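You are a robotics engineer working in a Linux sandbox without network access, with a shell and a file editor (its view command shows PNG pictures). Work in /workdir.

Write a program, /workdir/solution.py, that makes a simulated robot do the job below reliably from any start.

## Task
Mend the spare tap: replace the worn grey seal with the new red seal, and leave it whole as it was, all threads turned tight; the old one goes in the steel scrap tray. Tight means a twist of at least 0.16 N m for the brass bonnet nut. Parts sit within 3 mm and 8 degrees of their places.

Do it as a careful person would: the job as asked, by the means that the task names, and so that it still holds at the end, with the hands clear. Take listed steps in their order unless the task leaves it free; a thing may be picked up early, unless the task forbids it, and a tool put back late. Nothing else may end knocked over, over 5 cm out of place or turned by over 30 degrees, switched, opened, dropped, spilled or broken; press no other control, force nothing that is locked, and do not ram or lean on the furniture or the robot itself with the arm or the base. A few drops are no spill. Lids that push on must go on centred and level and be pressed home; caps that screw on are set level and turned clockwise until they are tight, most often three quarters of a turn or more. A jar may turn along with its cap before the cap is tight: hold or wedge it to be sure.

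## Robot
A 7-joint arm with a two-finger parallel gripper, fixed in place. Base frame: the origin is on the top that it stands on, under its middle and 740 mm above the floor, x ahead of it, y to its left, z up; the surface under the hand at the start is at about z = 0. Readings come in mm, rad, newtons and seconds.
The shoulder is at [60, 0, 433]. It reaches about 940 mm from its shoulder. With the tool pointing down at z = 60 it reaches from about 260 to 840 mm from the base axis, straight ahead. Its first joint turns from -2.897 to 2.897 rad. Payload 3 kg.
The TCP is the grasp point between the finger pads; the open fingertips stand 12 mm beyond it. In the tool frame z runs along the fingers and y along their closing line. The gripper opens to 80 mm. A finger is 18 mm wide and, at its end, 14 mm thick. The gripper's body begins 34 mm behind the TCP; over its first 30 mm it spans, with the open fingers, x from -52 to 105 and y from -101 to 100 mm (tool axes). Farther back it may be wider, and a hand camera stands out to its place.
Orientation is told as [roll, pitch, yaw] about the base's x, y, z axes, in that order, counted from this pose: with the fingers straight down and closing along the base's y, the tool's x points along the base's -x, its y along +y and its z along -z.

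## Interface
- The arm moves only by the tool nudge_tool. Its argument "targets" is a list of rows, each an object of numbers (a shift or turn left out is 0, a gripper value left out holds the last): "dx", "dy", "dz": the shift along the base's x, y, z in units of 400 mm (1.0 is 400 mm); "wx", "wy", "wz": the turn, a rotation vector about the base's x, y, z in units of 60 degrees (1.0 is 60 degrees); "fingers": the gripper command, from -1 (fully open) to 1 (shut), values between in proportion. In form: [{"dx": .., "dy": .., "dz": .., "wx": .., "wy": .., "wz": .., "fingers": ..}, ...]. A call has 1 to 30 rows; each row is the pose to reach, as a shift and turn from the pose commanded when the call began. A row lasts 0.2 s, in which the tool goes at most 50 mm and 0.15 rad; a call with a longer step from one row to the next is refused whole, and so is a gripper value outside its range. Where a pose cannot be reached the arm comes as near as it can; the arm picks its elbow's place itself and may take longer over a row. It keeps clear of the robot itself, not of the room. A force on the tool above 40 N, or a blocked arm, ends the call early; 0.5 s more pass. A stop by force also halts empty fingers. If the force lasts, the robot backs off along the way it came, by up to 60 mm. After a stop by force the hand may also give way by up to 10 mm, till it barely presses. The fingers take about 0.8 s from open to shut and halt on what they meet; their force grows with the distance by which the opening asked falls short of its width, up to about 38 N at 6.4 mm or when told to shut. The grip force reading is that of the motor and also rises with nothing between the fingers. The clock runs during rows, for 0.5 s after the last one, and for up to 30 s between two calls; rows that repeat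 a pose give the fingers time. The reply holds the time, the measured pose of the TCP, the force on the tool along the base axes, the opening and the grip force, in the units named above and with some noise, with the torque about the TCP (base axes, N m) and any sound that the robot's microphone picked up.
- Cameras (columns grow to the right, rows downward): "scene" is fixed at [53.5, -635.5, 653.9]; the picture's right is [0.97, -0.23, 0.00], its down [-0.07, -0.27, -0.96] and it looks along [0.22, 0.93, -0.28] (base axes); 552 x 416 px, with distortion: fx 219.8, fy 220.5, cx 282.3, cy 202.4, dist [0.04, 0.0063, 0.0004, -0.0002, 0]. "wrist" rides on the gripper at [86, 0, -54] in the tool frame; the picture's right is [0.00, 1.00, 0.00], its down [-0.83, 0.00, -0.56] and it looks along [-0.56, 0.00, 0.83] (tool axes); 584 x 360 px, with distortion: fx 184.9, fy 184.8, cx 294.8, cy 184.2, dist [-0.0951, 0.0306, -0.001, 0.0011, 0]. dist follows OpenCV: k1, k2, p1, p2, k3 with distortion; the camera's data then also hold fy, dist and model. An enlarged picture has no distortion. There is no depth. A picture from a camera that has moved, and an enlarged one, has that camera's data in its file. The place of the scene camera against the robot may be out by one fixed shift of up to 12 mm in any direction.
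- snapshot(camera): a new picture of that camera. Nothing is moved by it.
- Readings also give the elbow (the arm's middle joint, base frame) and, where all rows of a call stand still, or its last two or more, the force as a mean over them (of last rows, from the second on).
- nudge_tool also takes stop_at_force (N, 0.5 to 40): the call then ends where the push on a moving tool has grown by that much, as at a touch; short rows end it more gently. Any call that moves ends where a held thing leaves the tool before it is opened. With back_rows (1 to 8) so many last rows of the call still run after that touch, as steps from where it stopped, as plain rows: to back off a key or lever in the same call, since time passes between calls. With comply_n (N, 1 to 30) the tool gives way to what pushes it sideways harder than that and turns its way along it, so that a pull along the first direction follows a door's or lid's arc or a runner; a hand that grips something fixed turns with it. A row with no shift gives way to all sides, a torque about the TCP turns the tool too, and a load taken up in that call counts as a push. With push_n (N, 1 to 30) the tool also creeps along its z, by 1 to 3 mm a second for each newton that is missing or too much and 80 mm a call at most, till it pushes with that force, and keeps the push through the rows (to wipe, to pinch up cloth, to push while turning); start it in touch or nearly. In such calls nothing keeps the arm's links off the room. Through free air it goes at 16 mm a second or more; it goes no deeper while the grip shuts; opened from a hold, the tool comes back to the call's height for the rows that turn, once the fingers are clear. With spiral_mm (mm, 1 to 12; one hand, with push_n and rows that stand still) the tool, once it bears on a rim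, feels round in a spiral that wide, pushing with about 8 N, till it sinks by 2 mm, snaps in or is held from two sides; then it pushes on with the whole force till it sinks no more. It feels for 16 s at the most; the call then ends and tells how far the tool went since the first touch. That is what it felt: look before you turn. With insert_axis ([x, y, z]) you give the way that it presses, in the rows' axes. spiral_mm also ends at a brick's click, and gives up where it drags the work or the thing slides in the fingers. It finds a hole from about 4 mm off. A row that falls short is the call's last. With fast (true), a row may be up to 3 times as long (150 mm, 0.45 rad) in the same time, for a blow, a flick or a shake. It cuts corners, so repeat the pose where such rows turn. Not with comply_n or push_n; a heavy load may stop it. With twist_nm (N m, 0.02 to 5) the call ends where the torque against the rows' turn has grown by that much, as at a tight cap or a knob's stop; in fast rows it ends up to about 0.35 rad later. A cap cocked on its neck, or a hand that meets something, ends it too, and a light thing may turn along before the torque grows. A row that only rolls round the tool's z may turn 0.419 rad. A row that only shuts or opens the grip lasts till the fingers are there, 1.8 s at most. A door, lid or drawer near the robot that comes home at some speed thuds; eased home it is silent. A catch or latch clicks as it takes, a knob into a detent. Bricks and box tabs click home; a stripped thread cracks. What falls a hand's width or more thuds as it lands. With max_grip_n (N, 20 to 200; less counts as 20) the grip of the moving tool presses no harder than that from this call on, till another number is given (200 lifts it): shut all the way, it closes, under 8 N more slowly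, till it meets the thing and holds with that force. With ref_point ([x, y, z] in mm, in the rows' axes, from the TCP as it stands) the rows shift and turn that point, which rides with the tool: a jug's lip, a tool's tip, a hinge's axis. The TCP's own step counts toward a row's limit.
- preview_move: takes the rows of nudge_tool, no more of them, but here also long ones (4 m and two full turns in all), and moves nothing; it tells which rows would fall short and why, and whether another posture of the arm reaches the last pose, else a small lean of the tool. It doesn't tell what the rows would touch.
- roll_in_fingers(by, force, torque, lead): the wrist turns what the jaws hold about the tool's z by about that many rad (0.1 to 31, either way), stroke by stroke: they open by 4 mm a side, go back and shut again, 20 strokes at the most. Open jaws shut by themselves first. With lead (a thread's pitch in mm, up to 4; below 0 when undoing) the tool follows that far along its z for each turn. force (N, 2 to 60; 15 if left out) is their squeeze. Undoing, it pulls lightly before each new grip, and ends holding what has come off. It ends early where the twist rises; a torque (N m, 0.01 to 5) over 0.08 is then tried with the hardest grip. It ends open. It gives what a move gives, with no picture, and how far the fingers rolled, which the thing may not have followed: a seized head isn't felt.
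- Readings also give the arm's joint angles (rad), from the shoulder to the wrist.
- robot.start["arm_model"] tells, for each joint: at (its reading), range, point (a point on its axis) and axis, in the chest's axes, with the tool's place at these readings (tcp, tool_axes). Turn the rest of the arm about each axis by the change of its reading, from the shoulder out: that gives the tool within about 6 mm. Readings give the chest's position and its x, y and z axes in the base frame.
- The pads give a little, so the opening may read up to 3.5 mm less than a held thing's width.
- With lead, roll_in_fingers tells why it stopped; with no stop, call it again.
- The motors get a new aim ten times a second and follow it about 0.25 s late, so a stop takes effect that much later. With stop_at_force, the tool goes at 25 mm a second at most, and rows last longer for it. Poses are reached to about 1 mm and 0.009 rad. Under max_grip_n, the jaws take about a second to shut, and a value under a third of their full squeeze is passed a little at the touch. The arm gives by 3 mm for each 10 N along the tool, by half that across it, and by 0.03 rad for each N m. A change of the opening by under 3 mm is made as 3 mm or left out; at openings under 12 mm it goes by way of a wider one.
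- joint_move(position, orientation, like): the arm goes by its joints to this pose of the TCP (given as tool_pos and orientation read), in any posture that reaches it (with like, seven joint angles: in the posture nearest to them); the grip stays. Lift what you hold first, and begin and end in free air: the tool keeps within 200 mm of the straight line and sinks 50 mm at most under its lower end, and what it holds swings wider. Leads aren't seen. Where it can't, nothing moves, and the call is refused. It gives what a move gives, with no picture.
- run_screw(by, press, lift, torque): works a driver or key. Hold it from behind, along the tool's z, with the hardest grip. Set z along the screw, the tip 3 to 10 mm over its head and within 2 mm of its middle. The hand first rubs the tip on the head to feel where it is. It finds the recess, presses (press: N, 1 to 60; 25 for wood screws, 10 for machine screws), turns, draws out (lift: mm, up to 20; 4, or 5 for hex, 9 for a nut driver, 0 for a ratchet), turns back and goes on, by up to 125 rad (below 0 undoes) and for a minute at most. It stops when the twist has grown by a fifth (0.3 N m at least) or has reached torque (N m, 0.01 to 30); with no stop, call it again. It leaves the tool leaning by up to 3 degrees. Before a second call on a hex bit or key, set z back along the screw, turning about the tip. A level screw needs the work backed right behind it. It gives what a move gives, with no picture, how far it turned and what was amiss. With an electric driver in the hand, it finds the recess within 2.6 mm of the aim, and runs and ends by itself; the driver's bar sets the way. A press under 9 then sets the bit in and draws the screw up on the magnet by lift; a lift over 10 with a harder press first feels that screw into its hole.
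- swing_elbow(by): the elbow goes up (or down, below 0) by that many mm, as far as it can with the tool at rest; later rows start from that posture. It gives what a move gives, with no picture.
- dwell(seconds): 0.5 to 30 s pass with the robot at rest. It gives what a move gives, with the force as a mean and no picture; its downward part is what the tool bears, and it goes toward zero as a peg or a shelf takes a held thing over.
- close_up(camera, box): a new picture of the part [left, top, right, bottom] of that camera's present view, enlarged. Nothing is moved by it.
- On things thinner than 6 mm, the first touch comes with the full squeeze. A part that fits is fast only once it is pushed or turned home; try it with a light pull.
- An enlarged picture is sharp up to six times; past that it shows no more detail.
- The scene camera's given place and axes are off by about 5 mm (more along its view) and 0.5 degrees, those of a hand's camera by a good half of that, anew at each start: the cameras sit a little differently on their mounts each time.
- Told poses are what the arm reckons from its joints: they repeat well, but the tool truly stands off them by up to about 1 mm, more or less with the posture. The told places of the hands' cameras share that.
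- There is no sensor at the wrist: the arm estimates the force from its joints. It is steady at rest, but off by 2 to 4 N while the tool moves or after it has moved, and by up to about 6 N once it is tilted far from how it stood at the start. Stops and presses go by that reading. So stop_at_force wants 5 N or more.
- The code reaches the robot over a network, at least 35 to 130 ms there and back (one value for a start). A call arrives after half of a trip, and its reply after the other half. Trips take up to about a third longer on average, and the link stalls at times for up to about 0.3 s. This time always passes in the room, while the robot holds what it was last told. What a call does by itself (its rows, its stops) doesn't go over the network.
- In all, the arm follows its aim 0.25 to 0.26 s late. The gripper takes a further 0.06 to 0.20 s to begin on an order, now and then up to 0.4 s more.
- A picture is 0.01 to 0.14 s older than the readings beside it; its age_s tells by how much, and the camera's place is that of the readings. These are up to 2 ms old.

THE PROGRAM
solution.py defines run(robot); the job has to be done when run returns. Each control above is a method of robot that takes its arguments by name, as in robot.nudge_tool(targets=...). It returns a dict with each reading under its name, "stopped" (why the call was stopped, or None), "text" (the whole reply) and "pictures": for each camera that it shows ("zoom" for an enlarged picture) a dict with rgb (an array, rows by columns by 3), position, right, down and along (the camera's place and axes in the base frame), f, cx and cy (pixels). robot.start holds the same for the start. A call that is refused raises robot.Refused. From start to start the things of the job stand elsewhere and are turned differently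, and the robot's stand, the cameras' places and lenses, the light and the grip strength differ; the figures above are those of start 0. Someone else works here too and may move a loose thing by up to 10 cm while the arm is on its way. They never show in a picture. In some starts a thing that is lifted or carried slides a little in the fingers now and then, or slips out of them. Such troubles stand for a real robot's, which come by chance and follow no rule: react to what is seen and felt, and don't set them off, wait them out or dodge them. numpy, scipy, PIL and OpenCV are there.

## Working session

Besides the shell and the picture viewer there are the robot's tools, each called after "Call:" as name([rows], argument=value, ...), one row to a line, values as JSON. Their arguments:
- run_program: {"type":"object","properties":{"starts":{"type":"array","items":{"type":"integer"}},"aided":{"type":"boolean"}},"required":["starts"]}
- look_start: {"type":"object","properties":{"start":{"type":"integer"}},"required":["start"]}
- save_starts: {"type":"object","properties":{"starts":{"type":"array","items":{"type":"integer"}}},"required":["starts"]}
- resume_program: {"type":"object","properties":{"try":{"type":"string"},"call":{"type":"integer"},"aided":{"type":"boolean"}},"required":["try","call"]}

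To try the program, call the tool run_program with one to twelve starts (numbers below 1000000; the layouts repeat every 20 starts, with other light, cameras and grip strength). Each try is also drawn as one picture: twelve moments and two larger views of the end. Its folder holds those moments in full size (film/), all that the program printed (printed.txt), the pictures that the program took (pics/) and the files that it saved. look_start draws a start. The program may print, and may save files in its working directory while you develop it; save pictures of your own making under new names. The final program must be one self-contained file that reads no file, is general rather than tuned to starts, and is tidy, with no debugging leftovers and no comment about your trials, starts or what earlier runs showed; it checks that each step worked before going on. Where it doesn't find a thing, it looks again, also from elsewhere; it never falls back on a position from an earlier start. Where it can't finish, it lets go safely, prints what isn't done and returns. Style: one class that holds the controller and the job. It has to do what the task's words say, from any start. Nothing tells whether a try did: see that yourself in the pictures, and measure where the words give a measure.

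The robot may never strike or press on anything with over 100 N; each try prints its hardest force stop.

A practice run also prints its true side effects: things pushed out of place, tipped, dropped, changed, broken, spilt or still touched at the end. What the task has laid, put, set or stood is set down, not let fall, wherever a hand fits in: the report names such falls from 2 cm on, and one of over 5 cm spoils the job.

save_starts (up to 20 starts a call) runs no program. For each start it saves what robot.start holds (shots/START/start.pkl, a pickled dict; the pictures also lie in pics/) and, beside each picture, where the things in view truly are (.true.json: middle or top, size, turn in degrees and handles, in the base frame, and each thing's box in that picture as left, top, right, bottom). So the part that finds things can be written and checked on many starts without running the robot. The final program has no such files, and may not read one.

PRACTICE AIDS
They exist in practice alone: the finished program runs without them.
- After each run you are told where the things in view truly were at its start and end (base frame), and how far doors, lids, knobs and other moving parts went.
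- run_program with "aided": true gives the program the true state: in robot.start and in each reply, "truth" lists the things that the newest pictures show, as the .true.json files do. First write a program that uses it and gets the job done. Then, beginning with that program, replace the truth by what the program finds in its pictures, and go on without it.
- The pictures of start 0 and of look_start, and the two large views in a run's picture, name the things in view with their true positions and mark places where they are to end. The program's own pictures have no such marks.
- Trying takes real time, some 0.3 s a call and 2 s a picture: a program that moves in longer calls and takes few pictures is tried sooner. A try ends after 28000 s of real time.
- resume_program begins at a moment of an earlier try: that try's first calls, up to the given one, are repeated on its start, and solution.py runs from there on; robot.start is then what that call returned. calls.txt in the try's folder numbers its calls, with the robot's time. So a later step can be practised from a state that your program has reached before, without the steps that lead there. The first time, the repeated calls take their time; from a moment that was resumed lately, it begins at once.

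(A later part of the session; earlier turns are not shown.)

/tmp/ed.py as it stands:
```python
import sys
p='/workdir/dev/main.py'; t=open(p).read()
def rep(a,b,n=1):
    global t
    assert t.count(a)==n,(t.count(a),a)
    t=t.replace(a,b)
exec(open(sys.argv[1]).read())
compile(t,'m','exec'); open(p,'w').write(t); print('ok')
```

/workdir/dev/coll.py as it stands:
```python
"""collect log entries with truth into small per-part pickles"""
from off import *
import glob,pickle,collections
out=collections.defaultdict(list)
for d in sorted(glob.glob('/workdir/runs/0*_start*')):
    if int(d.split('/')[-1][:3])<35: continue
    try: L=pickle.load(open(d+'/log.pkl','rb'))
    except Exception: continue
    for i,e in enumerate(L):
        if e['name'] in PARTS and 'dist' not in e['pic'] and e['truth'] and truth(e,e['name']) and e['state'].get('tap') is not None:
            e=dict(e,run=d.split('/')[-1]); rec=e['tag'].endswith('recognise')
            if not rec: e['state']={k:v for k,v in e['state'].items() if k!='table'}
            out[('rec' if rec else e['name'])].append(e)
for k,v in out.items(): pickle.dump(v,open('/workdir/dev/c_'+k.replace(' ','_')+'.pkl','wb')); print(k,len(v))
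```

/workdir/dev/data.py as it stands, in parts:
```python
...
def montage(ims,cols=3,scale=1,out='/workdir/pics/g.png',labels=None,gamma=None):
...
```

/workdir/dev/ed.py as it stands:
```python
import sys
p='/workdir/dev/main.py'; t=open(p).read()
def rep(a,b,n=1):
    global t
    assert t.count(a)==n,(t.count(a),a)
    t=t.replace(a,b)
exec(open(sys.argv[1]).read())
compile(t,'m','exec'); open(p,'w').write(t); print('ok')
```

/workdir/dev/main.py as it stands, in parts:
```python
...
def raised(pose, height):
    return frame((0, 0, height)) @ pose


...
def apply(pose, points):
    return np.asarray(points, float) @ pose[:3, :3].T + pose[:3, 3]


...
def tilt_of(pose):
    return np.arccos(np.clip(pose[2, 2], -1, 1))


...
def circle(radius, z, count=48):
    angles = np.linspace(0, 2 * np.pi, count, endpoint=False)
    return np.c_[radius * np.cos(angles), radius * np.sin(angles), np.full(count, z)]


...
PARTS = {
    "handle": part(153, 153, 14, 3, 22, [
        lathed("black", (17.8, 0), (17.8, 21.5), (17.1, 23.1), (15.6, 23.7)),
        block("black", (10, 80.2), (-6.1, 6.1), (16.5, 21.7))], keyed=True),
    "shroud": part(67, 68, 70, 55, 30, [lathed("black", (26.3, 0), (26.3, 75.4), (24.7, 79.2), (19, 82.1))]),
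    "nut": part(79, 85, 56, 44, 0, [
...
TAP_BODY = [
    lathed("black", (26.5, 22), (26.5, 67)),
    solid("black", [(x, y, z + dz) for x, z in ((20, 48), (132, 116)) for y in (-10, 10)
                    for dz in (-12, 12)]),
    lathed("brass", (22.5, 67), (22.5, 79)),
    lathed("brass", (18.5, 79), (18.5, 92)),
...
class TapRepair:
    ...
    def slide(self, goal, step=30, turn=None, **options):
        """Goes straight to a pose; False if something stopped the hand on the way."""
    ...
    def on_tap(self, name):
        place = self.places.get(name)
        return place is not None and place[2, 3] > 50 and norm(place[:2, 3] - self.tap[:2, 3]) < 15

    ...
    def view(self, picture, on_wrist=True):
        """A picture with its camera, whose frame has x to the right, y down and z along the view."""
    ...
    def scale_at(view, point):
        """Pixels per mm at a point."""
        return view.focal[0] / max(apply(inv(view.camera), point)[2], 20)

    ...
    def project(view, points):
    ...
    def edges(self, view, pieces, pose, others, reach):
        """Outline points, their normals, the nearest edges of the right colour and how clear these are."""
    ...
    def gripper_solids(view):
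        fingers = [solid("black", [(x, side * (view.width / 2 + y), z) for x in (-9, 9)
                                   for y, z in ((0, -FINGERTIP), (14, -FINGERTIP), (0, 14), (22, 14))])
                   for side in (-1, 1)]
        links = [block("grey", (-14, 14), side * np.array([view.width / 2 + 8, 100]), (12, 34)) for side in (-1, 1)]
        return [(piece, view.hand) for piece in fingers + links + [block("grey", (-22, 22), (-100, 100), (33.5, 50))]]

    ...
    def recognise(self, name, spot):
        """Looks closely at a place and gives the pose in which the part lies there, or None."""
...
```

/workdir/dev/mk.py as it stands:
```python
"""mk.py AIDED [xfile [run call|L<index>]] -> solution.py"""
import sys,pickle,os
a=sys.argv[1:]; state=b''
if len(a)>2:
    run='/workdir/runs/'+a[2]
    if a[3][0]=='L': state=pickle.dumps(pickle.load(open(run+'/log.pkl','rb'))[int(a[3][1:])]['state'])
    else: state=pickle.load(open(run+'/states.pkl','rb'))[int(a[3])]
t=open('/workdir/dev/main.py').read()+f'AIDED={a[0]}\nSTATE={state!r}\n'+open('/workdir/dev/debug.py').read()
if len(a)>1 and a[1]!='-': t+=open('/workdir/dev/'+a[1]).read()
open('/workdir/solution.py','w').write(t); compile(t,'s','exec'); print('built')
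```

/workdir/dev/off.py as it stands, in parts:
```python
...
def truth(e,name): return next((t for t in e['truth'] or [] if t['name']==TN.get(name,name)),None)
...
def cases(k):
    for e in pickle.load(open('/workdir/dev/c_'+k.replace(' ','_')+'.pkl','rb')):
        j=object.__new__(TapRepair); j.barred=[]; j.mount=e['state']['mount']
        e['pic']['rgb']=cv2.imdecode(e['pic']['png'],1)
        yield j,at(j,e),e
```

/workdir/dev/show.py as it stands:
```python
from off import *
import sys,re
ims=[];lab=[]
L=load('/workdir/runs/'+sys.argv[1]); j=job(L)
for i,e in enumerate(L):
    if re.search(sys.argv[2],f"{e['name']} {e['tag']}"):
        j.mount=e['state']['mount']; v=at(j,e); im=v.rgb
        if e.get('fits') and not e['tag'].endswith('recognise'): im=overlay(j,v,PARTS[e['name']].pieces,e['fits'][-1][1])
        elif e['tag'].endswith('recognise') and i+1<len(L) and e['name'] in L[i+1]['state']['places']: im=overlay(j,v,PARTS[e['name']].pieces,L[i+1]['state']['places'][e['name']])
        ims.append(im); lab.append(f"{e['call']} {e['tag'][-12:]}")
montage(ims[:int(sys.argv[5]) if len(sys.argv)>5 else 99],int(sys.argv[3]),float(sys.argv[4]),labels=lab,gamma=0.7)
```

```bash
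cd /workdir && ./p dev/coll.py && ./p dev/ev.py 0 && cat > /tmp/e.py <<'E'
rep('''                if better > match and offset < 2.5 and tilt_of(askew) < 0.12:''','''                if better > match and offset < (2.5 if name.endswith("seal") else 4.5) and tilt_of(askew) < 0.12:''')
rep('''            pose, match = loose if loose[1] > likely[1] + 0.05 else likely
''','''            telling = loose[1] > likely[1] + 0.05 and not self.look_alike(view, name, likely[0], loose[0])
            pose, match = (loose if telling else likely)[0], max(loose[1], likely[1])
''')
rep('''    def look_in_hand(self):''','''    @staticmethod
    def look_alike(view, name, first, second):
        """Whether two poses of a part differ only by a little along the line of sight, which a picture cannot tell."""
        before, after = (apply(pose, PARTS[name].corners) - view.camera[:3, 3] for pose in (first, second))
        sideways = norm(np.cross(after, before), axis=1) / norm(before, axis=1)
        return sideways.mean() < 1.2 and norm(after - before, axis=1).mean() < 5.5

    def look_in_hand(self):''')
rep('''        goal = raised(self.aim, 20)
        if not any(self.slide(goal, step=2) for _ in range(3)):
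''','''        goal = raised(self.aim, 20)
        if not any(self.slide(goal, step=2) and self.hand[2, 3] > goal[2, 3] - 5 for _ in range(3)):
''')
rep('''        if abs(self.places[name][2, 3] - spec.seat) > 2.5 + 1.5 * (name == "new seal"):''','''        if not -6 < self.places[name][2, 3] - spec.seat < 3 + (name == "new seal"):''')
rep('''        self.held = None
        for _ in range(8):
            tight''','''        self.held, self.nut_undone = None, False
        for _ in range(8):
            tight''')
E
python3 dev/ed.py /tmp/e.py && ./p dev/ev.py 0
```

```text
handle 407
shroud 731
nut 479
cartridge 504
old seal 245
new seal 359
rec 93
handle hand 226 match [0.74, 0.79, 0.79] 1.0 err 1.2 [3.5, 3.6, 9.2, 14.8] yaw [4.0, 9.0, 12.0] tilt [5.0, 10.0, 16.0]
handle meas 171 match [0.08, 0.17, 0.47] 0.99 err 0.8 [4.5, 5.3, 11.2, 16.0] yaw [4.0, 7.0, 10.0] tilt [1.0, 2.0, 2.0]
shroud meas 237 match [0.66, 0.72, 0.74] 1.0 err 1.0 [1.9, 2.0, 2.0, 2.1] yaw [0.0, 0.0, 0.0] tilt [2.0, 2.0, 2.0]
shroud hand 230 match [0.76, 0.77, 0.78] 1.0 err 1.0 [3.1, 3.3, 3.4, 3.5] yaw [0.0, 0.0, 0.0] tilt [1.0, 2.0, 2.0]
nut meas 227 match [0.63, 0.66, 0.69] 0.88 err 0.8 [2.2, 2.8, 4.1, 4.4] yaw [0.0, 0.0, 0.0] tilt [0.0, 1.0, 1.0]
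nut hand 225 match [0.8, 0.8, 0.8] 0.88 err 1.1 [2.7, 2.7, 2.8, 3.1] yaw [0.0, 0.0, 0.0] tilt [4.0, 4.0, 4.0]
cartridge meas 255 match [0.64, 0.76, 0.77] 0.98 err 1.0 [3.8, 3.9, 3.9, 3.9] yaw [4.0, 5.0, 8.0] tilt [1.0, 1.0, 1.0]
cartridge hand 237 match [0.5, 0.88, 0.88] 0.98 err 1.1 [4.1, 4.5, 5.2, 6.2] yaw [3.0, 3.0, 4.0] tilt [4.0, 5.0, 7.0]
old seal meas 111 match [0.88, 0.93, 0.93] 1.0 err 0.9 [1.5, 1.6, 1.6, 1.8] yaw [0.0, 0.0, 0.0] tilt [0.0, 0.0, 0.0]
old seal hand 110 match [0.79, 0.8, 0.82] 0.92 err 1.0 [5.4, 5.5, 5.5, 7.1] yaw [0.0, 0.0, 0.0] tilt [3.0, 4.0, 4.0]
new seal meas 187 match [0.73, 0.74, 0.75] 1.0 err 0.8 [2.6, 2.7, 3.1, 3.9] yaw [0.0, 0.0, 0.0] tilt [4.0, 4.0, 7.0]
new seal hand 123 match [0.83, 0.88, 0.91] 1.0 err 0.7 [2.0, 2.4, 2.7, 3.3] yaw [0.0, 0.0, 0.0] tilt [4.0, 4.0, 5.0]
neg [(0.01, 'nut'), (0.01, 'shroud'), (0.04, 'shroud'), (0.07, 'cartridge'), (0.11, 'handle')]
ok
handle hand 226 match [0.74, 0.79, 0.79] 1.0 err 1.2 [3.5, 3.6, 9.2, 14.8] yaw [4.0, 9.0, 12.0] tilt [5.0, 10.0, 16.0]
handle meas 171 match [0.08, 0.17, 0.47] 0.99 err 0.8 [4.5, 5.3, 11.2, 16.0] yaw [4.0, 7.0, 10.0] tilt [1.0, 2.0, 2.0]
shroud meas 237 match [0.66, 0.72, 0.74] 1.0 err 1.0 [1.9, 2.0, 2.0, 2.1] yaw [0.0, 0.0, 0.0] tilt [2.0, 2.0, 2.0]
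shroud hand 230 match [0.76, 0.77, 0.78] 1.0 err 1.0 [3.1, 3.3, 3.4, 3.5] yaw [0.0, 0.0, 0.0] tilt [1.0, 2.0, 2.0]
nut meas 227 match [0.63, 0.66, 0.69] 0.88 err 0.8 [2.0, 2.2, 2.8, 4.4] yaw [0.0, 0.0, 0.0] tilt [0.0, 1.0, 1.0]
nut hand 225 match [0.8, 0.8, 0.8] 0.88 err 1.0 [2.4, 2.7, 2.7, 3.1] yaw [0.0, 0.0, 0.0] tilt [4.0, 4.0, 4.0]
cartridge meas 255 match [0.64, 0.76, 0.77] 0.98 err 1.0 [3.8, 3.9, 3.9, 3.9] yaw [4.0, 5.0, 8.0] tilt [1.0, 1.0, 1.0]
cartridge hand 237 match [0.5, 0.88, 0.88] 0.98 err 1.1 [4.1, 4.5, 4.5, 6.2] yaw [3.0, 3.0, 4.0] tilt [4.0, 6.0, 7.0]
old seal meas 111 match [0.88, 0.93, 0.93] 1.0 err 0.9 [1.5, 1.6, 1.6, 1.8] yaw [0.0, 0.0, 0.0] tilt [0.0, 0.0, 0.0]
old seal hand 110 match [0.79, 0.8, 0.82] 0.92 err 1.0 [3.5, 5.5, 5.5, 7.1] yaw [0.0, 0.0, 0.0] tilt [3.0, 3.0, 4.0]
new seal meas 187 match [0.73, 0.74, 0.75] 1.0 err 0.8 [2.6, 2.7, 3.1, 3.9] yaw [0.0, 0.0, 0.0] tilt [4.0, 4.0, 7.0]
new seal hand 123 match [0.83, 0.88, 0.91] 1.0 err 0.7 [2.0, 2.4, 2.7, 3.3] yaw [0.0, 0.0, 0.0] tilt [4.0, 4.0, 5.0]
neg [(0.01, 'nut'), (0.01, 'shroud'), (0.04, 'shroud'), (0.07, 'cartridge'), (0.11, 'handle')]
```

```bash
cd /workdir && cat > dev/q.py <<'E'
from off import *
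R=[]
for j,v,e in cases('nut'):
    if int(e['run'][:3])<38 or not e['tag'].endswith('measure') or 'nut' not in j.places: continue
    t=truth(e,'nut'); g=j.places['nut']
    if norm(apply(g,[0,0,31])-t['centre'])>15: continue
    p,m=(j.fit_on_tap if j.on_tap('nut') else j.fit_on_table)(v,'nut',g)
    R.append((m,e['run'],e['call'],j,v,p))
R.sort(key=lambda x:x[0]); ims=[];lab=[];seen=set()
for m,run,call,j,v,p in R:
    if run in seen: continue
    seen.add(run); pieces=PARTS['nut'].pieces
    others=[(piece,j.tap) for piece in TAP_BODY]+j.gripper_solids(v)
    sc=j.scale_at(v,p[:3,3]); P,N,Tg,C=j.edges(v,pieces,p,others,max(2,int(0.8*sc))); px=j.project(v,P); ms=((Tg-px)*N).sum(1)/sc
    im=v.rgb.copy()
    for a,b,c in zip(px,ms,C): cv2.circle(im,tuple(int(x) for x in a),1,(0,255,0) if abs(b)<max(.6,1/sc) and c>.3 else (255,0,0) if c>.3 else (0,0,255),-1)
    ims.append(im[:,120:470]); lab.append(f'{run[-3:]} {m:.2f}')
    if len(ims)==8: break
montage(ims,4,1.0,labels=lab,gamma=0.8)
E
./p dev/q.py
```

```text
(no output)
```

View /workdir/pics/g.png

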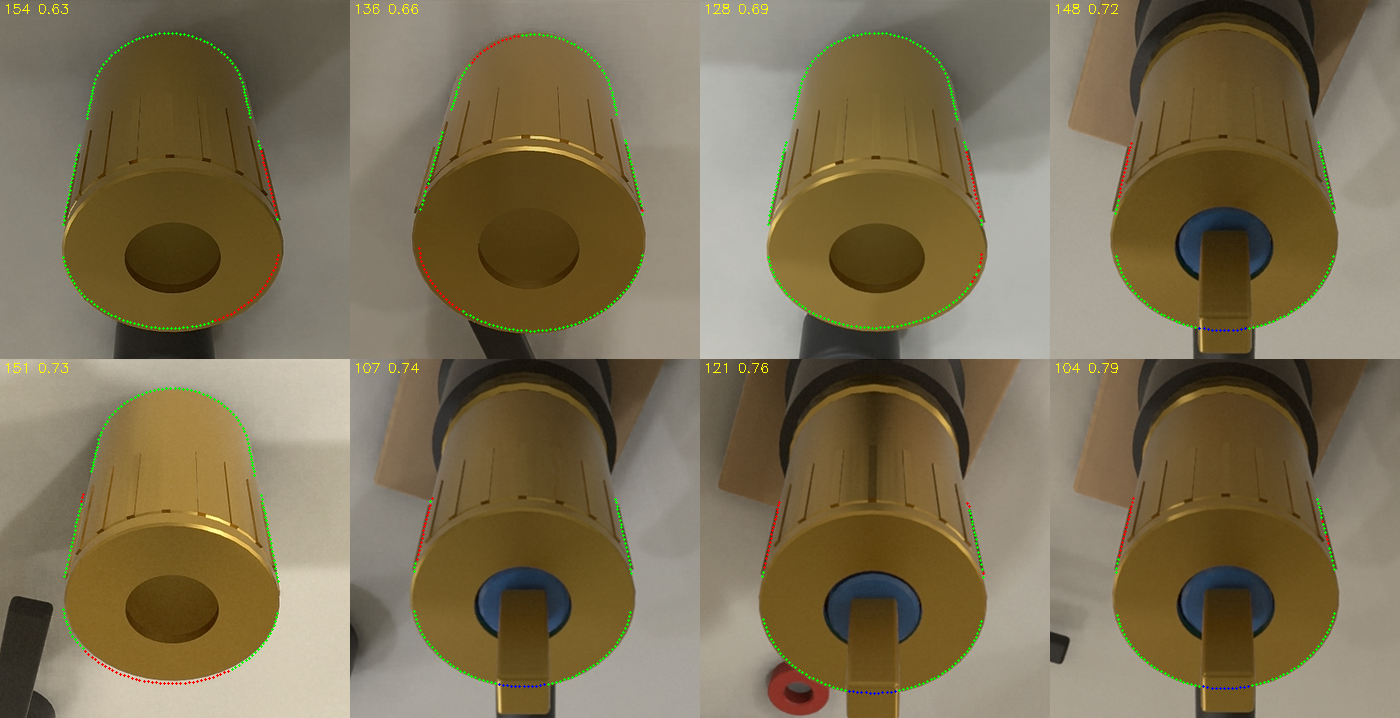

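```bash
cd /workdir && cat > dev/evr.py <<'E'
from off import *
out=[]
for j,v,e in cases('rec'):
    if int(e['run'][:3])<40 or 'spot' not in e: continue
    n=e['name']; t=truth(e,n); j.travel=lambda *a,**k:None; j.viewpoint=lambda *a:None; j.close_up=lambda *a:v
    p=j.recognise(n,e['spot']); mid=[{'handle':31,'cartridge':-2.3}.get(n,0),0,PARTS[n].height/2]
    d=norm(np.array(t['centre'])[:2]-e['spot'][:2])
    err=None if p is None else norm(apply(p,mid)-t['centre'])
    if p is None or err>7 or abs(np.degrees(tilt_of(p))-t['tilt'])>25 or j.amount<0.8: print(e['run'],e['call'],n,round(j.amount,2),'d',round(d),'err',err and round(err),None if p is None else round(np.degrees(tilt_of(p))),t['tilt'])
    out.append(j.amount)
print(len(out))
E
./p dev/evr.py; cat > /tmp/e.py <<'E'
rep('''        return pose, float(np.mean((abs(misses - slopes @ change) < max(0.6, 1 / scale)) & (clarity > 0.3)))''',
'''        tolerance = max(0.6, PARTS[name].radius / 24, 1 / scale)
        return pose, float(np.mean((abs(misses - slopes @ change) < tolerance) & (clarity > 0.3)))''')
E
python3 dev/ed.py /tmp/e.py && ./p dev/ev.py 0 && ./p dev/evr.py
```

```text
044_start116 165 handle 0.68 d 30 err 6 169 180
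044_start116 167 handle 0.76 d 22 err 3 180 180
044_start116 324 new seal 1.0 d 5 err 4 0 165
045_start116 67 handle 0.77 d 27 err 3 177 180
047_start116 283 handle 0.7 d 33 err 1 90 98
047_start116 292 handle 0.77 d 24 err 1 90 98
048_start132 245 cartridge 0.51 d 57 err None None 15
048_start132 281 cartridge 0.0 d 126 err None None 15
048_start132 285 cartridge 0.01 d 126 err None None 15
048_start132 298 cartridge 0.0 d 88 err None None 15
048_start132 300 cartridge 0.0 d 127 err None None 15
048_start132 302 cartridge 0.09 d 83 err None None 15
048_start140 130 cartridge 0.1 d 262 err None None 0
048_start141 316 shroud 0.78 d 16 err 7 90 90
048_start141 340 shroud 0.96 d 3 err 0 0 180
048_start141 385 shroud 0.83 d 2 err 3 0 180
048_start141 454 shroud 0.83 d 1 err 3 0 180
048_start141 500 shroud 0.87 d 1 err 3 0 180
048_start141 547 shroud 0.8 d 2 err 0 0 180
85
ok
handle hand 226 match [0.75, 0.81, 0.83] 1.0 err 1.2 [3.6, 3.9, 9.2, 14.8] yaw [4.0, 9.0, 12.0] tilt [8.0, 10.0, 16.0]
handle meas 171 match [0.09, 0.18, 0.61] 1.0 err 0.8 [4.5, 5.3, 11.2, 16.0] yaw [4.0, 7.0, 10.0] tilt [1.0, 2.0, 8.0]
shroud meas 237 match [0.72, 0.74, 0.76] 1.0 err 1.0 [2.0, 2.0, 2.1, 4.6] yaw [0.0, 0.0, 0.0] tilt [2.0, 2.0, 2.0]
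shroud hand 230 match [0.8, 0.8, 0.81] 1.0 err 0.9 [3.1, 3.3, 3.4, 3.5] yaw [0.0, 0.0, 0.0] tilt [1.0, 2.0, 2.0]
nut meas 227 match [0.86, 0.86, 0.86] 0.94 err 0.8 [1.9, 1.9, 2.0, 4.4] yaw [0.0, 0.0, 0.0] tilt [0.0, 0.0, 0.0]
nut hand 225 match [0.8, 0.82, 0.84] 0.96 err 1.1 [2.3, 2.3, 2.7, 3.1] yaw [0.0, 0.0, 0.0] tilt [3.0, 4.0, 4.0]
cartridge meas 255 match [0.64, 0.76, 0.77] 0.98 err 1.0 [3.8, 3.9, 3.9, 3.9] yaw [4.0, 5.0, 8.0] tilt [1.0, 1.0, 1.0]
cartridge hand 237 match [0.5, 0.88, 0.88] 0.98 err 1.1 [4.1, 4.5, 4.5, 6.2] yaw [3.0, 3.0, 4.0] tilt [4.0, 6.0, 7.0]
old seal meas 111 match [0.88, 0.93, 0.93] 1.0 err 0.9 [1.5, 1.6, 1.6, 1.8] yaw [0.0, 0.0, 0.0] tilt [0.0, 0.0, 0.0]
old seal hand 110 match [0.79, 0.8, 0.82] 0.92 err 1.0 [3.5, 5.5, 5.5, 7.1] yaw [0.0, 0.0, 0.0] tilt [3.0, 3.0, 4.0]
new seal meas 187 match [0.73, 0.74, 0.75] 1.0 err 0.8 [2.6, 2.7, 3.1, 3.9] yaw [0.0, 0.0, 0.0] tilt [4.0, 4.0, 7.0]
new seal hand 123 match [0.83, 0.88, 0.91] 1.0 err 0.7 [2.0, 2.4, 2.7, 3.3] yaw [0.0, 0.0, 0.0] tilt [4.0, 4.0, 5.0]
neg [(0.01, 'nut'), (0.01, 'shroud'), (0.07, 'cartridge'), (0.07, 'shroud'), (0.13, 'handle')]
044_start116 165 handle 0.74 d 30 err 6 169 180
044_start116 324 new seal 1.0 d 5 err 4 0 165
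047_start116 292 handle 0.79 d 24 err 1 90 98
048_start132 245 cartridge 0.51 d 57 err None None 15
048_start132 281 cartridge 0.0 d 126 err None None 15
048_start132 285 cartridge 0.01 d 126 err None None 15
048_start132 298 cartridge 0.0 d 88 err None None 15
048_start132 300 cartridge 0.0 d 127 err None None 15
048_start132 302 cartridge 0.09 d 83 err None None 15
048_start140 130 cartridge 0.1 d 262 err None None 0
048_start141 340 shroud 0.99 d 3 err 0 0 180
048_start141 385 shroud 0.96 d 2 err 3 0 180
048_start141 454 shroud 0.95 d 1 err 3 0 180
048_start141 500 shroud 0.96 d 1 err 3 0 180
048_start141 547 shroud 0.92 d 2 err 0 0 180
85
```

```bash
cd /workdir && python3 dev/mk.py 1
```

```text
built
```

Call:
run_program(starts=[159,160,161,162,163,164,165,166,167,168,169,154], aided=true)

```text
start 159: the program ran to its end; ended at 773 s after 399 calls; force stops 0; side effects: none; picture: runs/055_start159/film.png
truly, at the start (base frame, mm): new red seal middle [111.0, -392.0, 5.0], turned 111.0 degrees; black tap handle middle [176.0, -579.0, 163.0], turned -160.0 degrees; black shroud middle [165.0, -550.0, 109.0], turned -160.0 degrees; scrap top [155.0, -290.0, 4.0], turned -90.0 degrees; leaflet middle [476.0, -495.0, 133.0], turned -87.0 degrees
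truly, at the end (base frame, mm): black tap handle middle [175.0, -580.0, 165.0], turned -160.0 degrees; black shroud middle [165.0, -550.0, 109.0], turned -160.0 degrees; leaflet middle [476.0, -495.0, 133.0], turned -87.0 degrees; steel scrap tray middle [155.0, -290.0, 11.0], turned -90.0 degrees
EVENT #305 623s ('the handle slipped') hand [-14.0, -485.0, 174.0] w 0.0 <- put_on/travel/go/slide
EVENT recognise handle [-47.0, -381.0, 12.0] 0.93 ([-46.0, -384.0, 12.0], 'yaw', 0, 'tilt', 180) ([-61.0, -356.0, 12.0], -151.0, 180)
EVENT recognise handle [-10.0, -471.0, 12.0] 1.0 ([-8.0, -479.0, 15.0], 'yaw', -87, 'tilt', 96) ([22.0, -481.0, 14.0], 42.0, 98)
EVENT recognise handle [3.0, -448.0, 12.0] 0.95 ([7.0, -460.0, 12.0], 'yaw', -64, 'tilt', 0) ([36.0, -446.0, 12.0], -64.0, 0)
The tap is mended.
cpu 14

start 160: the program ran to its end; ended at 692 s after 341 calls; force stops 0; side effects: none; picture: runs/055_start160/film.png
truly, at the start (base frame, mm): new red seal middle [391.0, 67.0, 5.0], turned 91.0 degrees; black tap handle middle [579.0, 76.0, 163.0], turned -70.0 degrees; black shroud middle [550.0, 65.0, 109.0], turned -70.0 degrees; scrap top [517.0, -45.0, 4.0], turned 71.0 degrees; leaflet middle [442.0, 249.0, 133.0], turned 0.0 degrees
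truly, at the end (base frame, mm): black tap handle middle [579.0, 75.0, 165.0], turned -70.0 degrees; black shroud middle [550.0, 65.0, 109.0], turned -70.0 degrees; worn grey seal middle [518.0, -48.0, 9.0], turned -15.0 degrees; scrap top [517.0, -45.0, 4.0], turned 71.0 degrees; leaflet middle [442.0, 249.0, 133.0], turned 0.0 degrees; steel scrap tray middle [517.0, -45.0, 11.0], turned 71.0 degrees
EVENT #233 434s ('the fingers missed the nut') hand [593.0, -172.0, 56.0] w 0.0 <- put_on/fetch/pick/close_on
EVENT recognise nut [511.0, -154.0, 15.0] 1.0 ([518.0, -158.0, 31.0], 'yaw', -87, 'tilt', 0) ([517.0, -157.0, 31.0], -73.0, 0)
The tap is mended.
cpu 9

start 161: the program ran to its end; ended at 680 s after 323 calls; force stops 0; side effects: none; picture: runs/055_start161/film.png
truly, at the start (base frame, mm): new red seal middle [598.0, 388.0, 5.0], turned 68.0 degrees; black tap handle middle [492.0, 244.0, 163.0], turned 155.0 degrees; black shroud middle [506.0, 272.0, 109.0], turned 155.0 degrees; scrap top [682.0, 463.0, 4.0], turned -135.0 degrees
truly, at the end (base frame, mm): black tap handle middle [493.0, 244.0, 165.0], turned 155.0 degrees; black shroud middle [506.0, 272.0, 109.0], turned 155.0 degrees; worn grey seal middle [683.0, 464.0, 9.0], turned 158.0 degrees; scrap top [682.0, 463.0, 4.0], turned -135.0 degrees; leaflet middle [805.0, 255.0, 133.0], turned -119.0 degrees; steel scrap tray middle [682.0, 463.0, 11.0], turned -135.0 degrees
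The tap is mended.
cpu 9

start 162: the program ran to its end; ended at 727 s after 355 calls; force stops 0; side effects: none; picture: runs/055_start162/film.png
truly, at the start (base frame, mm): new red seal middle [96.0, -299.0, 5.0], turned 30.0 degrees; black tap handle middle [322.0, -285.0, 163.0], turned -115.0 degrees; black shroud middle [294.0, -272.0, 109.0], turned -115.0 degrees; scrap top [178.0, -176.0, 4.0], turned -91.0 degrees
truly, at the end (base frame, mm): black tap handle middle [322.0, -285.0, 165.0], turned -115.0 degrees; black shroud middle [294.0, -272.0, 109.0], turned -113.0 degrees; worn grey seal middle [181.0, -173.0, 9.0], turned 178.0 degrees; scrap top [178.0, -176.0, 4.0], turned -91.0 degrees; steel scrap tray middle [178.0, -176.0, 11.0], turned -91.0 degrees; leaflet middle [377.0, 0.0, 133.0], turned -48.0 degrees
EVENT #219 416s ('the cartridge did not go on') hand [131.0, -376.0, 100.0] w 49.7 <- put_on
EVENT recognise cartridge [137.0, -381.0, 15.0] 1.0 ([133.0, -378.0, 33.0], 'yaw', -106, 'tilt', 0) ([132.0, -377.0, 33.0], -110.0, 0)
The tap is mended.
cpu 11

start 163: the program ran to its end; ended at 651 s after 325 calls; force stops 0; side effects: none; picture: runs/055_start163/film.png
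truly, at the start (base frame, mm): new red seal middle [187.0, -259.0, 5.0], turned 55.0 degrees; black tap handle middle [176.0, -480.0, 163.0], turned -160.0 degrees; black shroud middle [165.0, -450.0, 109.0], turned -160.0 degrees; scrap top [43.0, -341.0, 4.0], turned -96.0 degrees; steel scrap tray middle [43.0, -341.0, 11.0], turned -96.0 degrees; leaflet middle [475.0, -370.0, 133.0], turned -98.0 degrees
truly, at the end (base frame, mm): black tap handle middle [175.0, -479.0, 165.0], turned -160.0 degrees; black shroud middle [165.0, -450.0, 109.0], turned -160.0 degrees; worn grey seal middle [43.0, -339.0, 9.0], turned -174.0 degrees; scrap top [43.0, -341.0, 4.0], turned -96.0 degrees; steel scrap tray middle [43.0, -341.0, 11.0], turned -96.0 degrees; leaflet middle [475.0, -370.0, 133.0], turned -98.0 degrees
The tap is mended.
cpu 8

start 164: the program ran to its end; ended at 665 s after 323 calls; force stops 0; side effects: none; picture: runs/055_start164/film.png
truly, at the start (base frame, mm): new red seal middle [47.0, -458.0, 5.0], turned -63.0 degrees; black tap handle middle [176.0, -530.0, 163.0], turned -160.0 degrees; black shroud middle [165.0, -500.0, 109.0], turned -160.0 degrees; scrap top [43.0, -337.0, 4.0], turned 101.0 degrees
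truly, at the end (base frame, mm): black tap handle middle [175.0, -528.0, 165.0], turned -160.0 degrees; black shroud middle [165.0, -500.0, 109.0], turned -160.0 degrees; steel scrap tray middle [43.0, -337.0, 11.0], turned 101.0 degrees; leaflet middle [459.0, -299.0, 133.0], turned -82.0 degrees
The tap is mended.
cpu 8

start 165: the program ran to its end; ended at 680 s after 331 calls; force stops 0; side effects: none; picture: runs/055_start165/film.png
truly, at the start (base frame, mm): new red seal middle [242.0, -183.0, 5.0], turned 176.0 degrees; black tap handle middle [428.0, -321.0, 163.0], turned -115.0 degrees; black shroud middle [400.0, -307.0, 109.0], turned -115.0 degrees; scrap top [309.0, -376.0, 4.0], turned -88.0 degrees; steel scrap tray middle [309.0, -376.0, 11.0], turned -88.0 degrees
truly, at the end (base frame, mm): black tap handle middle [428.0, -320.0, 164.0], turned -115.0 degrees; black shroud middle [400.0, -307.0, 109.0], turned -115.0 degrees; worn grey seal middle [308.0, -377.0, 9.0], turned -60.0 degrees; scrap top [309.0, -376.0, 4.0], turned -88.0 degrees; steel scrap tray middle [309.0, -376.0, 11.0], turned -88.0 degrees; leaflet middle [407.0, 25.0, 133.0], turned -40.0 degrees
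EVENT #148 315s ('the old seal is not where it was') hand [310.0, -376.0, 64.0] w 36.2 <- scrap/measure
EVENT recognise old seal [311.0, -379.0, 4.0] 0.72 ([309.0, -377.0, 8.0], 'yaw', -87, 'tilt', 0) ([308.0, -377.0, 9.0], -60.0, 0)
The tap is mended.
cpu 9

start 166: the program ran to its end; ended at 751 s after 348 calls; force stops 1, the hardest at 41 N; side effects: none; picture: runs/055_start166/film.png
truly, at the start (base frame, mm): new red seal middle [166.0, 703.0, 5.0], turned 70.0 degrees; black tap handle middle [276.0, 421.0, 163.0], turned -160.0 degrees; black shroud middle [265.0, 450.0, 109.0], turned -160.0 degrees; scrap top [249.0, 609.0, 4.0], turned 163.0 degrees; leaflet middle [533.0, 454.0, 133.0], turned -76.0 degrees; steel scrap tray middle [249.0, 609.0, 11.0], turned 163.0 degrees
truly, at the end (base frame, mm): black tap handle middle [275.0, 421.0, 165.0], turned -160.0 degrees; black shroud middle [265.0, 450.0, 109.0], turned -160.0 degrees; worn grey seal middle [249.0, 611.0, 9.0], turned -131.0 degrees; scrap top [249.0, 609.0, 4.0], turned 163.0 degrees; steel scrap tray middle [249.0, 609.0, 11.0], turned 163.0 degrees; leaflet middle [533.0, 454.0, 133.0], turned -76.0 degrees
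EVENT #303 666s ('the handle is not where it was') hand [87.0, 386.0, 60.0] w 57.1 <- put_on/fetch/pick/reach_for/measure
EVENT recognise handle [52.0, 316.0, 12.0] 0.93 ([55.0, 319.0, 12.0], 'yaw', -211, 'tilt', 0) ([39.0, 293.0, 12.0], 148.0, 0)
The tap is mended.
cpu 10

start 167: the program ran to its end; ended at 661 s after 327 calls; force stops 0; side effects: none; picture: runs/055_start167/film.png
truly, at the start (base frame, mm): new red seal middle [332.0, -209.0, 5.0], turned 132.0 degrees; black tap handle middle [428.0, -321.0, 163.0], turned -115.0 degrees; black shroud middle [400.0, -308.0, 109.0], turned -115.0 degrees; scrap top [189.0, -291.0, 4.0], turned 126.0 degrees
truly, at the end (base frame, mm): black tap handle middle [428.0, -321.0, 165.0], turned -115.0 degrees; black shroud middle [400.0, -308.0, 109.0], turned -115.0 degrees; worn grey seal middle [187.0, -290.0, 9.0], turned -112.0 degrees; scrap top [189.0, -291.0, 4.0], turned 127.0 degrees; steel scrap tray middle [189.0, -291.0, 11.0], turned 127.0 degrees; leaflet middle [637.0, -71.0, 133.0], turned -48.0 degrees
The tap is mended.
cpu 8

start 168: the program ran to its end; ended at 689 s after 337 calls; force stops 0; side effects: none; picture: runs/055_start168/film.png
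truly, at the start (base frame, mm): new red seal middle [30.0, -485.0, 5.0], turned -39.0 degrees; black tap handle middle [176.0, -580.0, 163.0], turned -160.0 degrees; black shroud middle [165.0, -550.0, 109.0], turned -160.0 degrees; scrap top [86.0, -352.0, 4.0], turned -177.0 degrees; steel scrap tray middle [86.0, -352.0, 11.0], turned -177.0 degrees
truly, at the end (base frame, mm): black tap handle middle [175.0, -579.0, 165.0], turned -160.0 degrees; black shroud middle [165.0, -550.0, 109.0], turned -160.0 degrees; leaflet middle [393.0, -530.0, 133.0], turned -74.0 degrees; steel scrap tray middle [86.0, -352.0, 11.0], turned -177.0 degrees
The tap is mended.
cpu 8

start 169: the program ran to its end; ended at 694 s after 340 calls; force stops 0; side effects: none; picture: runs/055_start169/film.png
truly, at the start (base frame, mm): new red seal middle [352.0, -222.0, 5.0], turned 173.0 degrees; black tap handle middle [499.0, -250.0, 163.0], turned -115.0 degrees; black shroud middle [470.0, -237.0, 109.0], turned -115.0 degrees; scrap top [402.0, -93.0, 4.0], turned -30.0 degrees; leaflet middle [599.0, -19.0, 133.0], turned -50.0 degrees; steel scrap tray middle [402.0, -93.0, 11.0], turned -30.0 degrees
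truly, at the end (base frame, mm): black tap handle middle [497.0, -249.0, 165.0], turned -115.0 degrees; black shroud middle [470.0, -237.0, 109.0], turned -115.0 degrees; worn grey seal middle [401.0, -92.0, 9.0], turned -18.0 degrees; scrap top [402.0, -93.0, 4.0], turned -30.0 degrees; leaflet middle [599.0, -19.0, 133.0], turned -50.0 degrees; steel scrap tray middle [402.0, -93.0, 11.0], turned -30.0 degrees
EVENT #226 420s ('the nut is not where it was') hand [540.0, -493.0, 99.0] w 65.9 <- put_on/fetch/pick/reach_for/measure
EVENT recognise nut [613.0, -489.0, 15.0] 1.0 ([607.0, -487.0, 31.0], 'yaw', -88, 'tilt', 0) ([607.0, -486.0, 31.0], -113.0, 0)
The tap is mended.
cpu 9

start 154: the program ran to its end; ended at 733 s after 341 calls; force stops 0; side effects: none; picture: runs/055_start154/film.png
truly, at the start (base frame, mm): new red seal middle [0.0, -454.0, 5.0], turned 160.0 degrees; black tap handle middle [176.0, -530.0, 163.0], turned -160.0 degrees; black shroud middle [165.0, -500.0, 109.0], turned -160.0 degrees; scrap top [155.0, -240.0, 4.0], turned -90.0 degrees
truly, at the end (base frame, mm): black tap handle middle [174.0, -529.0, 165.0], turned -161.0 degrees; black shroud middle [165.0, -500.0, 109.0], turned -160.0 degrees; leaflet middle [438.0, -353.0, 133.0], turned -100.0 degrees
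EVENT #296 659s ('the handle is not where it was') hand [23.0, -620.0, 60.0] w 57.8 <- put_on/fetch/pick/reach_for/measure
EVENT recognise handle [-16.0, -549.0, 12.0] 0.96 ([-20.0, -546.0, 12.0], 'yaw', -149, 'tilt', 0) ([-4.0, -573.0, 12.0], -149.0, 0)
The tap is mended.
cpu 10
```

```bash
cd /workdir && awk -F'[# ]' '/^#/{n=$2} n>=195 && n<=250' runs/055_start162/trace.txt | cut -c1-250 | grep -v -E "travel/jump|find_part" | head -60; grep -B3 -A3 "passed its limit" runs/055_start166/trace.txt | cut -c1-260; awk -F'[# ]' '/^#/{n=$2} n>=141 && n<=149' runs/055_start165/trace.txt | cut -c1-200; ./p dev/show.py 055_start165 "old seal.*(scrap/measure|recognise)" 2 1
```

```text
#196 367 put_on/fetch/pick/reach_for/go/slide [184.9, -427.4, 101.1] F [3.5, 0.7, 1.3] w 49.5 0.0 q [-0.01, 0.02, -0.85]
#197 370 put_on/fetch/pick/reach_for/slide [184.9, -427.7, 34.4] F [-0.9, 0.8, 1.1] w 49.5 0.1 q [-0.0, 0.02, -0.85]
#198 372 put_on/fetch/pick/close_on/fingers [185.0, -427.8, 34.4] F [-0.9, 0.8, 1.1] w 26.7 34.2 q [-0.0, 0.02, -0.86]
#199 372 put_on/fetch/pick/back_off/slide [184.8, -427.2, 47.5] F [1.0, -0.9, -2.7] w 26.7 34.0 q [-0.0, 0.02, -0.85]
   fit cartridge match 0.99 at [184.7, -427.3, 13.1] rel [-0.1, -0.1, -34.4] rot [0.1, -0.0] | err [0.7, -0.0, -1.3] yaw -0.4 truetilt 0
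   fit cartridge match 0.99 at [184.7, -427.3, 13.1] rel [-0.1, -0.1, -34.4] rot [-0.4, -0.0] | err [0.7, -0.1, -1.3] yaw -0.9 truetilt 0
#201 375 put_on/travel/go/slide [184.4, -427.3, 157.6] F [2.4, -0.3, -1.7] w 26.7 34.2 q [-0.01, 0.01, -0.85]
   fit cartridge match 0.97 at [294.6, -272.4, 123.1] rel [-0.1, -0.1, -34.4] rot [0.1, -0.0] | err [0.6, -0.2, -0.3] yaw -0.1 truetilt 0
   fit cartridge match 0.97 at [294.6, -272.4, 123.1] rel [-0.1, -0.1, -34.4] rot [-0.1, -0.0] | err [0.6, -0.2, -0.3] yaw -0.3 truetilt 0
#205 378 put_on/go/slide [294.5, -272.2, 157.3] F [0.9, -1.3, 2.1] w 26.7 34.4 q [0.02, -0.03, -0.4]
#206 380 put_on/lower/slide [294.2, -271.8, 142.5] F [0.3, -0.9, 3.4] w 26.7 34.0 q [0.01, -0.03, -0.4] stopped in row 8: the force on the tool changed by as much as was asked
#207 398 put_on [300.5, -275.0, 137.8] F [1.9, -1.5, 7.3] w 26.7 34.3 q [0.0, -0.0, -0.36] the tool went since the first touch: [6.3, -3.1, -4.7]
#208 399 put_on/ease_off [300.5, -274.9, 137.9] F [2.8, -3.4, 0.3] w 26.7 34.3 q [0.01, -0.0, -0.36]
#209 402 put_on/lift_off/slide [300.1, -274.4, 158.0] F [1.7, -1.0, -0.7] w 26.7 34.2 q [0.01, 0.0, -0.36]
#210 403 put_on/lift_off/go/slide [300.2, -274.4, 157.9] F [1.7, -1.1, -0.8] w 26.7 33.5 q [0.01, 0.0, -0.36]
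#213 409 put_on/park/travel/go/slide [138.2, -380.5, 48.3] F [1.0, -1.0, 0.8] w 26.7 34.7 q [-0.0, -0.0, -0.92]
   fit cartridge match 0.69 at [134.3, -379.3, 13.9] rel [-4.1, -0.5, -34.4] rot [0.1, -0.0] | err [-4.1, -0.4, -0.5] yaw -7.4 truetilt 14
   fit cartridge match 0.75 at [134.5, -379.2, 11.6] rel [-3.9, -0.4, -36.7] rot [0.1, 5.9] | err [-3.9, -0.2, -2.8] yaw -7.4 truetilt 14
   fit cartridge match 0.90 at [134.8, -380.0, 11.4] rel [-3.4, -0.9, -36.9] rot [6.2, 6.2] | err [-3.4, -0.8, -3.0] yaw -1.3 truetilt 14
#215 410 put_on/park/lower/slide [137.5, -379.8, 40.2] F [1.2, 0.8, 0.8] w 26.7 34.2 q [0.13, -0.07, -0.97]
#216 413 put_on/park/lower/slide [137.5, -380.1, 35.7] F [-0.3, -0.3, 1.9] w 26.7 33.5 q [0.13, -0.08, -0.97] stopped in row 11: the force on the tool changed by as much as was asked
#217 414 put_on/park/release/fingers [137.5, -380.1, 35.7] F [-0.3, -0.6, 1.0] w 49.7 0.0 q [0.13, -0.08, -0.97]
#218 416 put_on/park/release/back_off/slide [131.1, -376.5, 100.4] F [2.6, -1.2, -2.5] w 49.7 0.0 q [0.21, -0.1, -0.95]
   fit cartridge match 0.99 at [133.6, -378.4, 0.0] rel [-7.8, -1.2, -100.1] rot [4.5, 6.2] | err [-0.3, -0.8, -0.4] yaw -0.6 truetilt 0
EVENT #219 416s ('the cartridge did not go on') hand [131.0, -376.0, 100.0] w 49.7 <- put_on
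Trying again: the cartridge did not go on.
#220 417 recover/fingers [131.0, -376.7, 100.2] F [2.6, -1.1, -2.5] w 49.7 0.0 q [0.21, -0.1, -0.95]
#221 418 recover/back_off/slide [127.0, -375.4, 140.3] F [2.8, 0.0, 0.0] w 49.7 0.1 q [0.35, -0.09, -0.97]
EVENT recognise cartridge [137.0, -381.0, 15.0] 1.0 ([133.0, -378.0, 33.0], 'yaw', -106, 'tilt', 0) ([132.0, -377.0, 33.0], -110.0, 0)
#234 446 put_on/fetch/pick/reach_for/travel/go/slide [133.2, -378.0, 100.7] F [0.5, -0.1, 1.6] w 49.7 0.0 q [-0.01, 0.02, -1.1]
   fit cartridge match 0.99 at [133.8, -378.3, 0.0] rel [1.2, -0.4, -100.7] rot [-4.7, -0.3] | err [-0.2, -0.6, -0.4] yaw -1.1 truetilt 0
#236 447 put_on/fetch/pick/reach_for/go/slide [134.0, -377.9, 101.1] F [-0.6, -1.3, 0.8] w 49.7 0.1 q [-0.01, 0.05, -1.05]
#237 451 put_on/fetch/pick/reach_for/slide [133.9, -378.7, 33.9] F [0.4, 1.2, 0.9] w 49.7 0.0 q [0.01, 0.05, -1.05]
#238 452 put_on/fetch/pick/close_on/fingers [133.9, -378.7, 34.0] F [0.4, 1.1, 1.0] w 26.7 33.4 q [0.01, 0.05, -1.05]
#239 452 put_on/fetch/pick/back_off/slide [133.6, -378.1, 48.2] F [-0.3, -0.3, -0.7] w 26.7 34.4 q [0.0, 0.05, -1.04]
   fit cartridge match 1.00 at [133.6, -378.3, 14.2] rel [0.0, -0.0, -34.0] rot [0.1, 0.1] | err [0.6, -0.3, -0.2] yaw -1.1 truetilt 0
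   fit cartridge match 1.00 at [133.6, -378.3, 14.2] rel [0.0, -0.0, -34.0] rot [1.4, 0.1] | err [0.6, -0.3, -0.2] yaw 0.2 truetilt 0
#241 455 put_on/travel/go/slide [134.0, -378.0, 156.9] F [2.0, -0.6, -3.4] w 26.7 33.5 q [-0.04, 0.03, -1.02]
   fit cartridge match 0.98 at [294.6, -271.4, 123.2] rel [0.0, -0.1, -34.0] rot [0.1, 0.1] | err [0.3, 0.7, -0.2] yaw -1.4 truetilt 0
   fit cartridge match 0.99 at [294.6, -271.4, 123.2] rel [0.0, -0.0, -34.0] rot [0.3, 0.1] | err [0.2, 0.7, -0.2] yaw -1.2 truetilt 0
#245 458 put_on/go/slide [294.3, -271.6, 157.1] F [-0.9, -1.9, 0.6] w 26.7 34.0 q [0.01, -0.0, -0.41]
#246 461 put_on/lower/slide [294.5, -272.3, 138.7] F [1.1, 0.5, -1.2] w 26.7 33.1 q [0.0, -0.0, -0.41]
#247 463 put_on/lower/slide [294.2, -272.3, 134.8] F [1.3, -0.7, 2.1] w 26.7 33.8 q [0.0, -0.0, -0.41] stopped in row 10: the force on the tool changed by as much as was asked
#248 464 put_on/push [294.2, -272.3, 134.8] F [0.9, -0.2, 5.0] w 26.7 34.1 q [0.0, -0.0, -0.41]
#249 466 put_on/push [294.2, -272.3, 134.8] F [0.4, 0.5, 8.1] w 26.7 34.0 q [0.0, -0.0, -0.41]
#250 467 put_on/push [294.2, -272.3, 134.8] F [0.0, 1.2, 10.5] w 26.7 34.3 q [0.0, -0.0, -0.41]
#136 337 scrap/fetch/pick/reach_for/lower/slide [265.2, 449.9, 103.4] F [-0.6, -1.2, 4.3] w 35.9 0.3 q [0.03, -0.05, -0.74]
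#137 338 scrap/fetch/pick/reach_for/slide [265.1, 449.9, 103.4] F [-0.6, -0.4, 2.0] w 35.9 0.6 q [0.02, -0.05, -0.74]
#138 339 scrap/fetch/pick/close_on/fingers [265.1, 449.9, 103.3] F [-0.6, -0.5, 1.8] w 35.5 33.2 q [0.02, -0.05, -0.74]
#139 340 scrap/fetch/pick/lift_off/slide [264.3, 449.9, 105.0] F [2.8, 1.1, 3.1] w 27.0 32.5 q [0.02, -0.05, -0.73] stopped in row 2: the force on the tool passed its limit at 41 N (the readings are from after the stop)
#140 342 scrap/fetch/pick/lift_off/slide [264.4, 449.6, 119.6] F [0.8, 3.3, -7.0] w 27.0 32.8 q [0.03, -0.05, -0.74]
#141 343 scrap/fetch/pick/lift_off/go/slide [265.0, 449.3, 136.4] F [0.2, 1.1, -1.0] w 27.0 32.5 q [0.04, -0.04, -0.74]
#142 344 scrap/fetch/pick/lift_off/go/slide [264.6, 449.4, 134.4] F [-0.5, 0.2, 0.3] w 27.0 33.6 q [0.04, -0.04, -0.75]
#141 306 scrap/travel/go/slide [309.6, -376.2, 54.6] F [-0.7, -2.0, 1.5] w 27.0 28.0 q [-0.0, 0.01, -1.5]
   fit old seal match 0.66 at [309.8, -376.0, 41.0] rel [0.2, 0.1, -13.6] rot [-0.0, -0.1] | err [2.0, 0.0, -0.6] yaw -1.0 truetilt 0
   fit old seal match 0.70 at [308.1, -375.2, 43.4] rel [-0.9, 1.5, -11.2] rot [-0.1, 51.8] | err [0.9, 1.5, 1.8] yaw -0.8 truetilt 0
#143 310 scrap/lower/slide [309.9, -376.3, 18.9] F [-1.3, -0.9, 1.7] w 27.0 27.7 q [-0.0, 0.01, -1.5]
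#144 312 scrap/lower/slide [309.8, -376.4, 17.1] F [-0.2, -1.1, 3.8] w 27.0 27.9 q [-0.0, 0.01, -1.5] stopped in row 6: the force on the tool changed by as much as was asked
#145 313 scrap/rise/go/slide [309.5, -376.3, 18.6] F [-0.9, -0.7, 1.6] w 27.0 27.5 q [-0.0, 0.01, -1.5]
#146 314 scrap/release/fingers [309.5, -376.2, 18.6] F [-0.9, -0.7, 1.6] w 36.2 0.2 q [-0.0, 0.01, -1.5]
#147 315 scrap/release/back_off/slide [309.6, -375.9, 63.8] F [-1.8, -0.7, 0.2] w 36.2 0.0 q [-0.0, 0.0, -1.49]
   fit old seal match 0.22 at [301.9, -379.1, 4.0] rel [-8.3, 0.8, -59.8] rot [-29.1, -0.1] | err [-6.4, 1.1, -0.6] yaw -30.0 truetilt 0
EVENT #148 315s ('the old seal is not where it was') hand [310.0, -376.0, 64.0] w 36.2 <- scrap/measure
Trying again: the old seal is not where it was.
#149 316 recover/fingers [309.6, -375.9, 64.0] F [-1.6, -0.1, 0.0] w 36.2 0.1 q [-0.0, 0.0, -1.49]
```

View /workdir/pics/g.png

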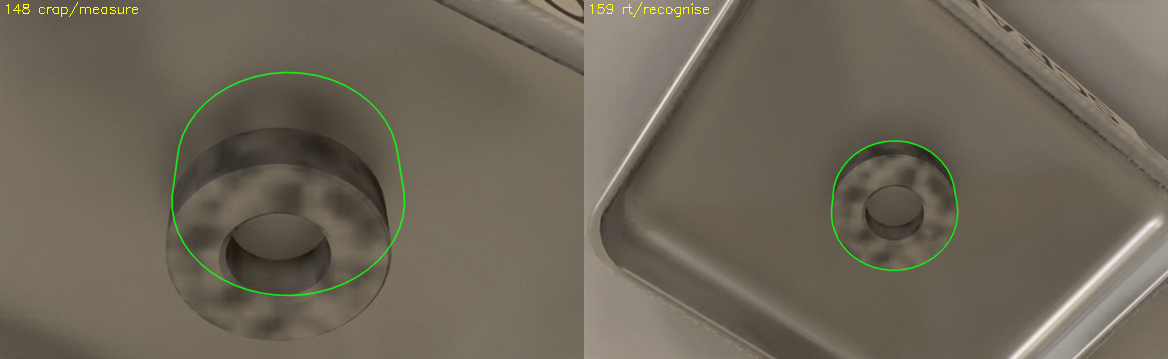

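```bash
cd /workdir && ./p dev/coll.py >/dev/null && cat > dev/q.py <<'E'
from off import *
ims=[];lab=[];C=[]
for j,v,e in cases('old seal'):
    if int(e['run'][:3])<46: continue
    if e['tag'].endswith(('scrap/measure','look_in_hand')): C.append((e['fits'][-1][2] if e.get('fits') else 1,j,v,e))
C.sort(key=lambda x:x[0])
for m,j,v,e in C[:12]+[c for c in C if c[3]['tag'].endswith('measure')][1:13]:
    ims.append(v.rgb[:,112:472]); lab.append(f"{e['run'][-3:]} {m:.2f}")
montage(ims,6,0.65,labels=lab,gamma=0.8)
E
./p dev/q.py
```

```text
(no output)
```

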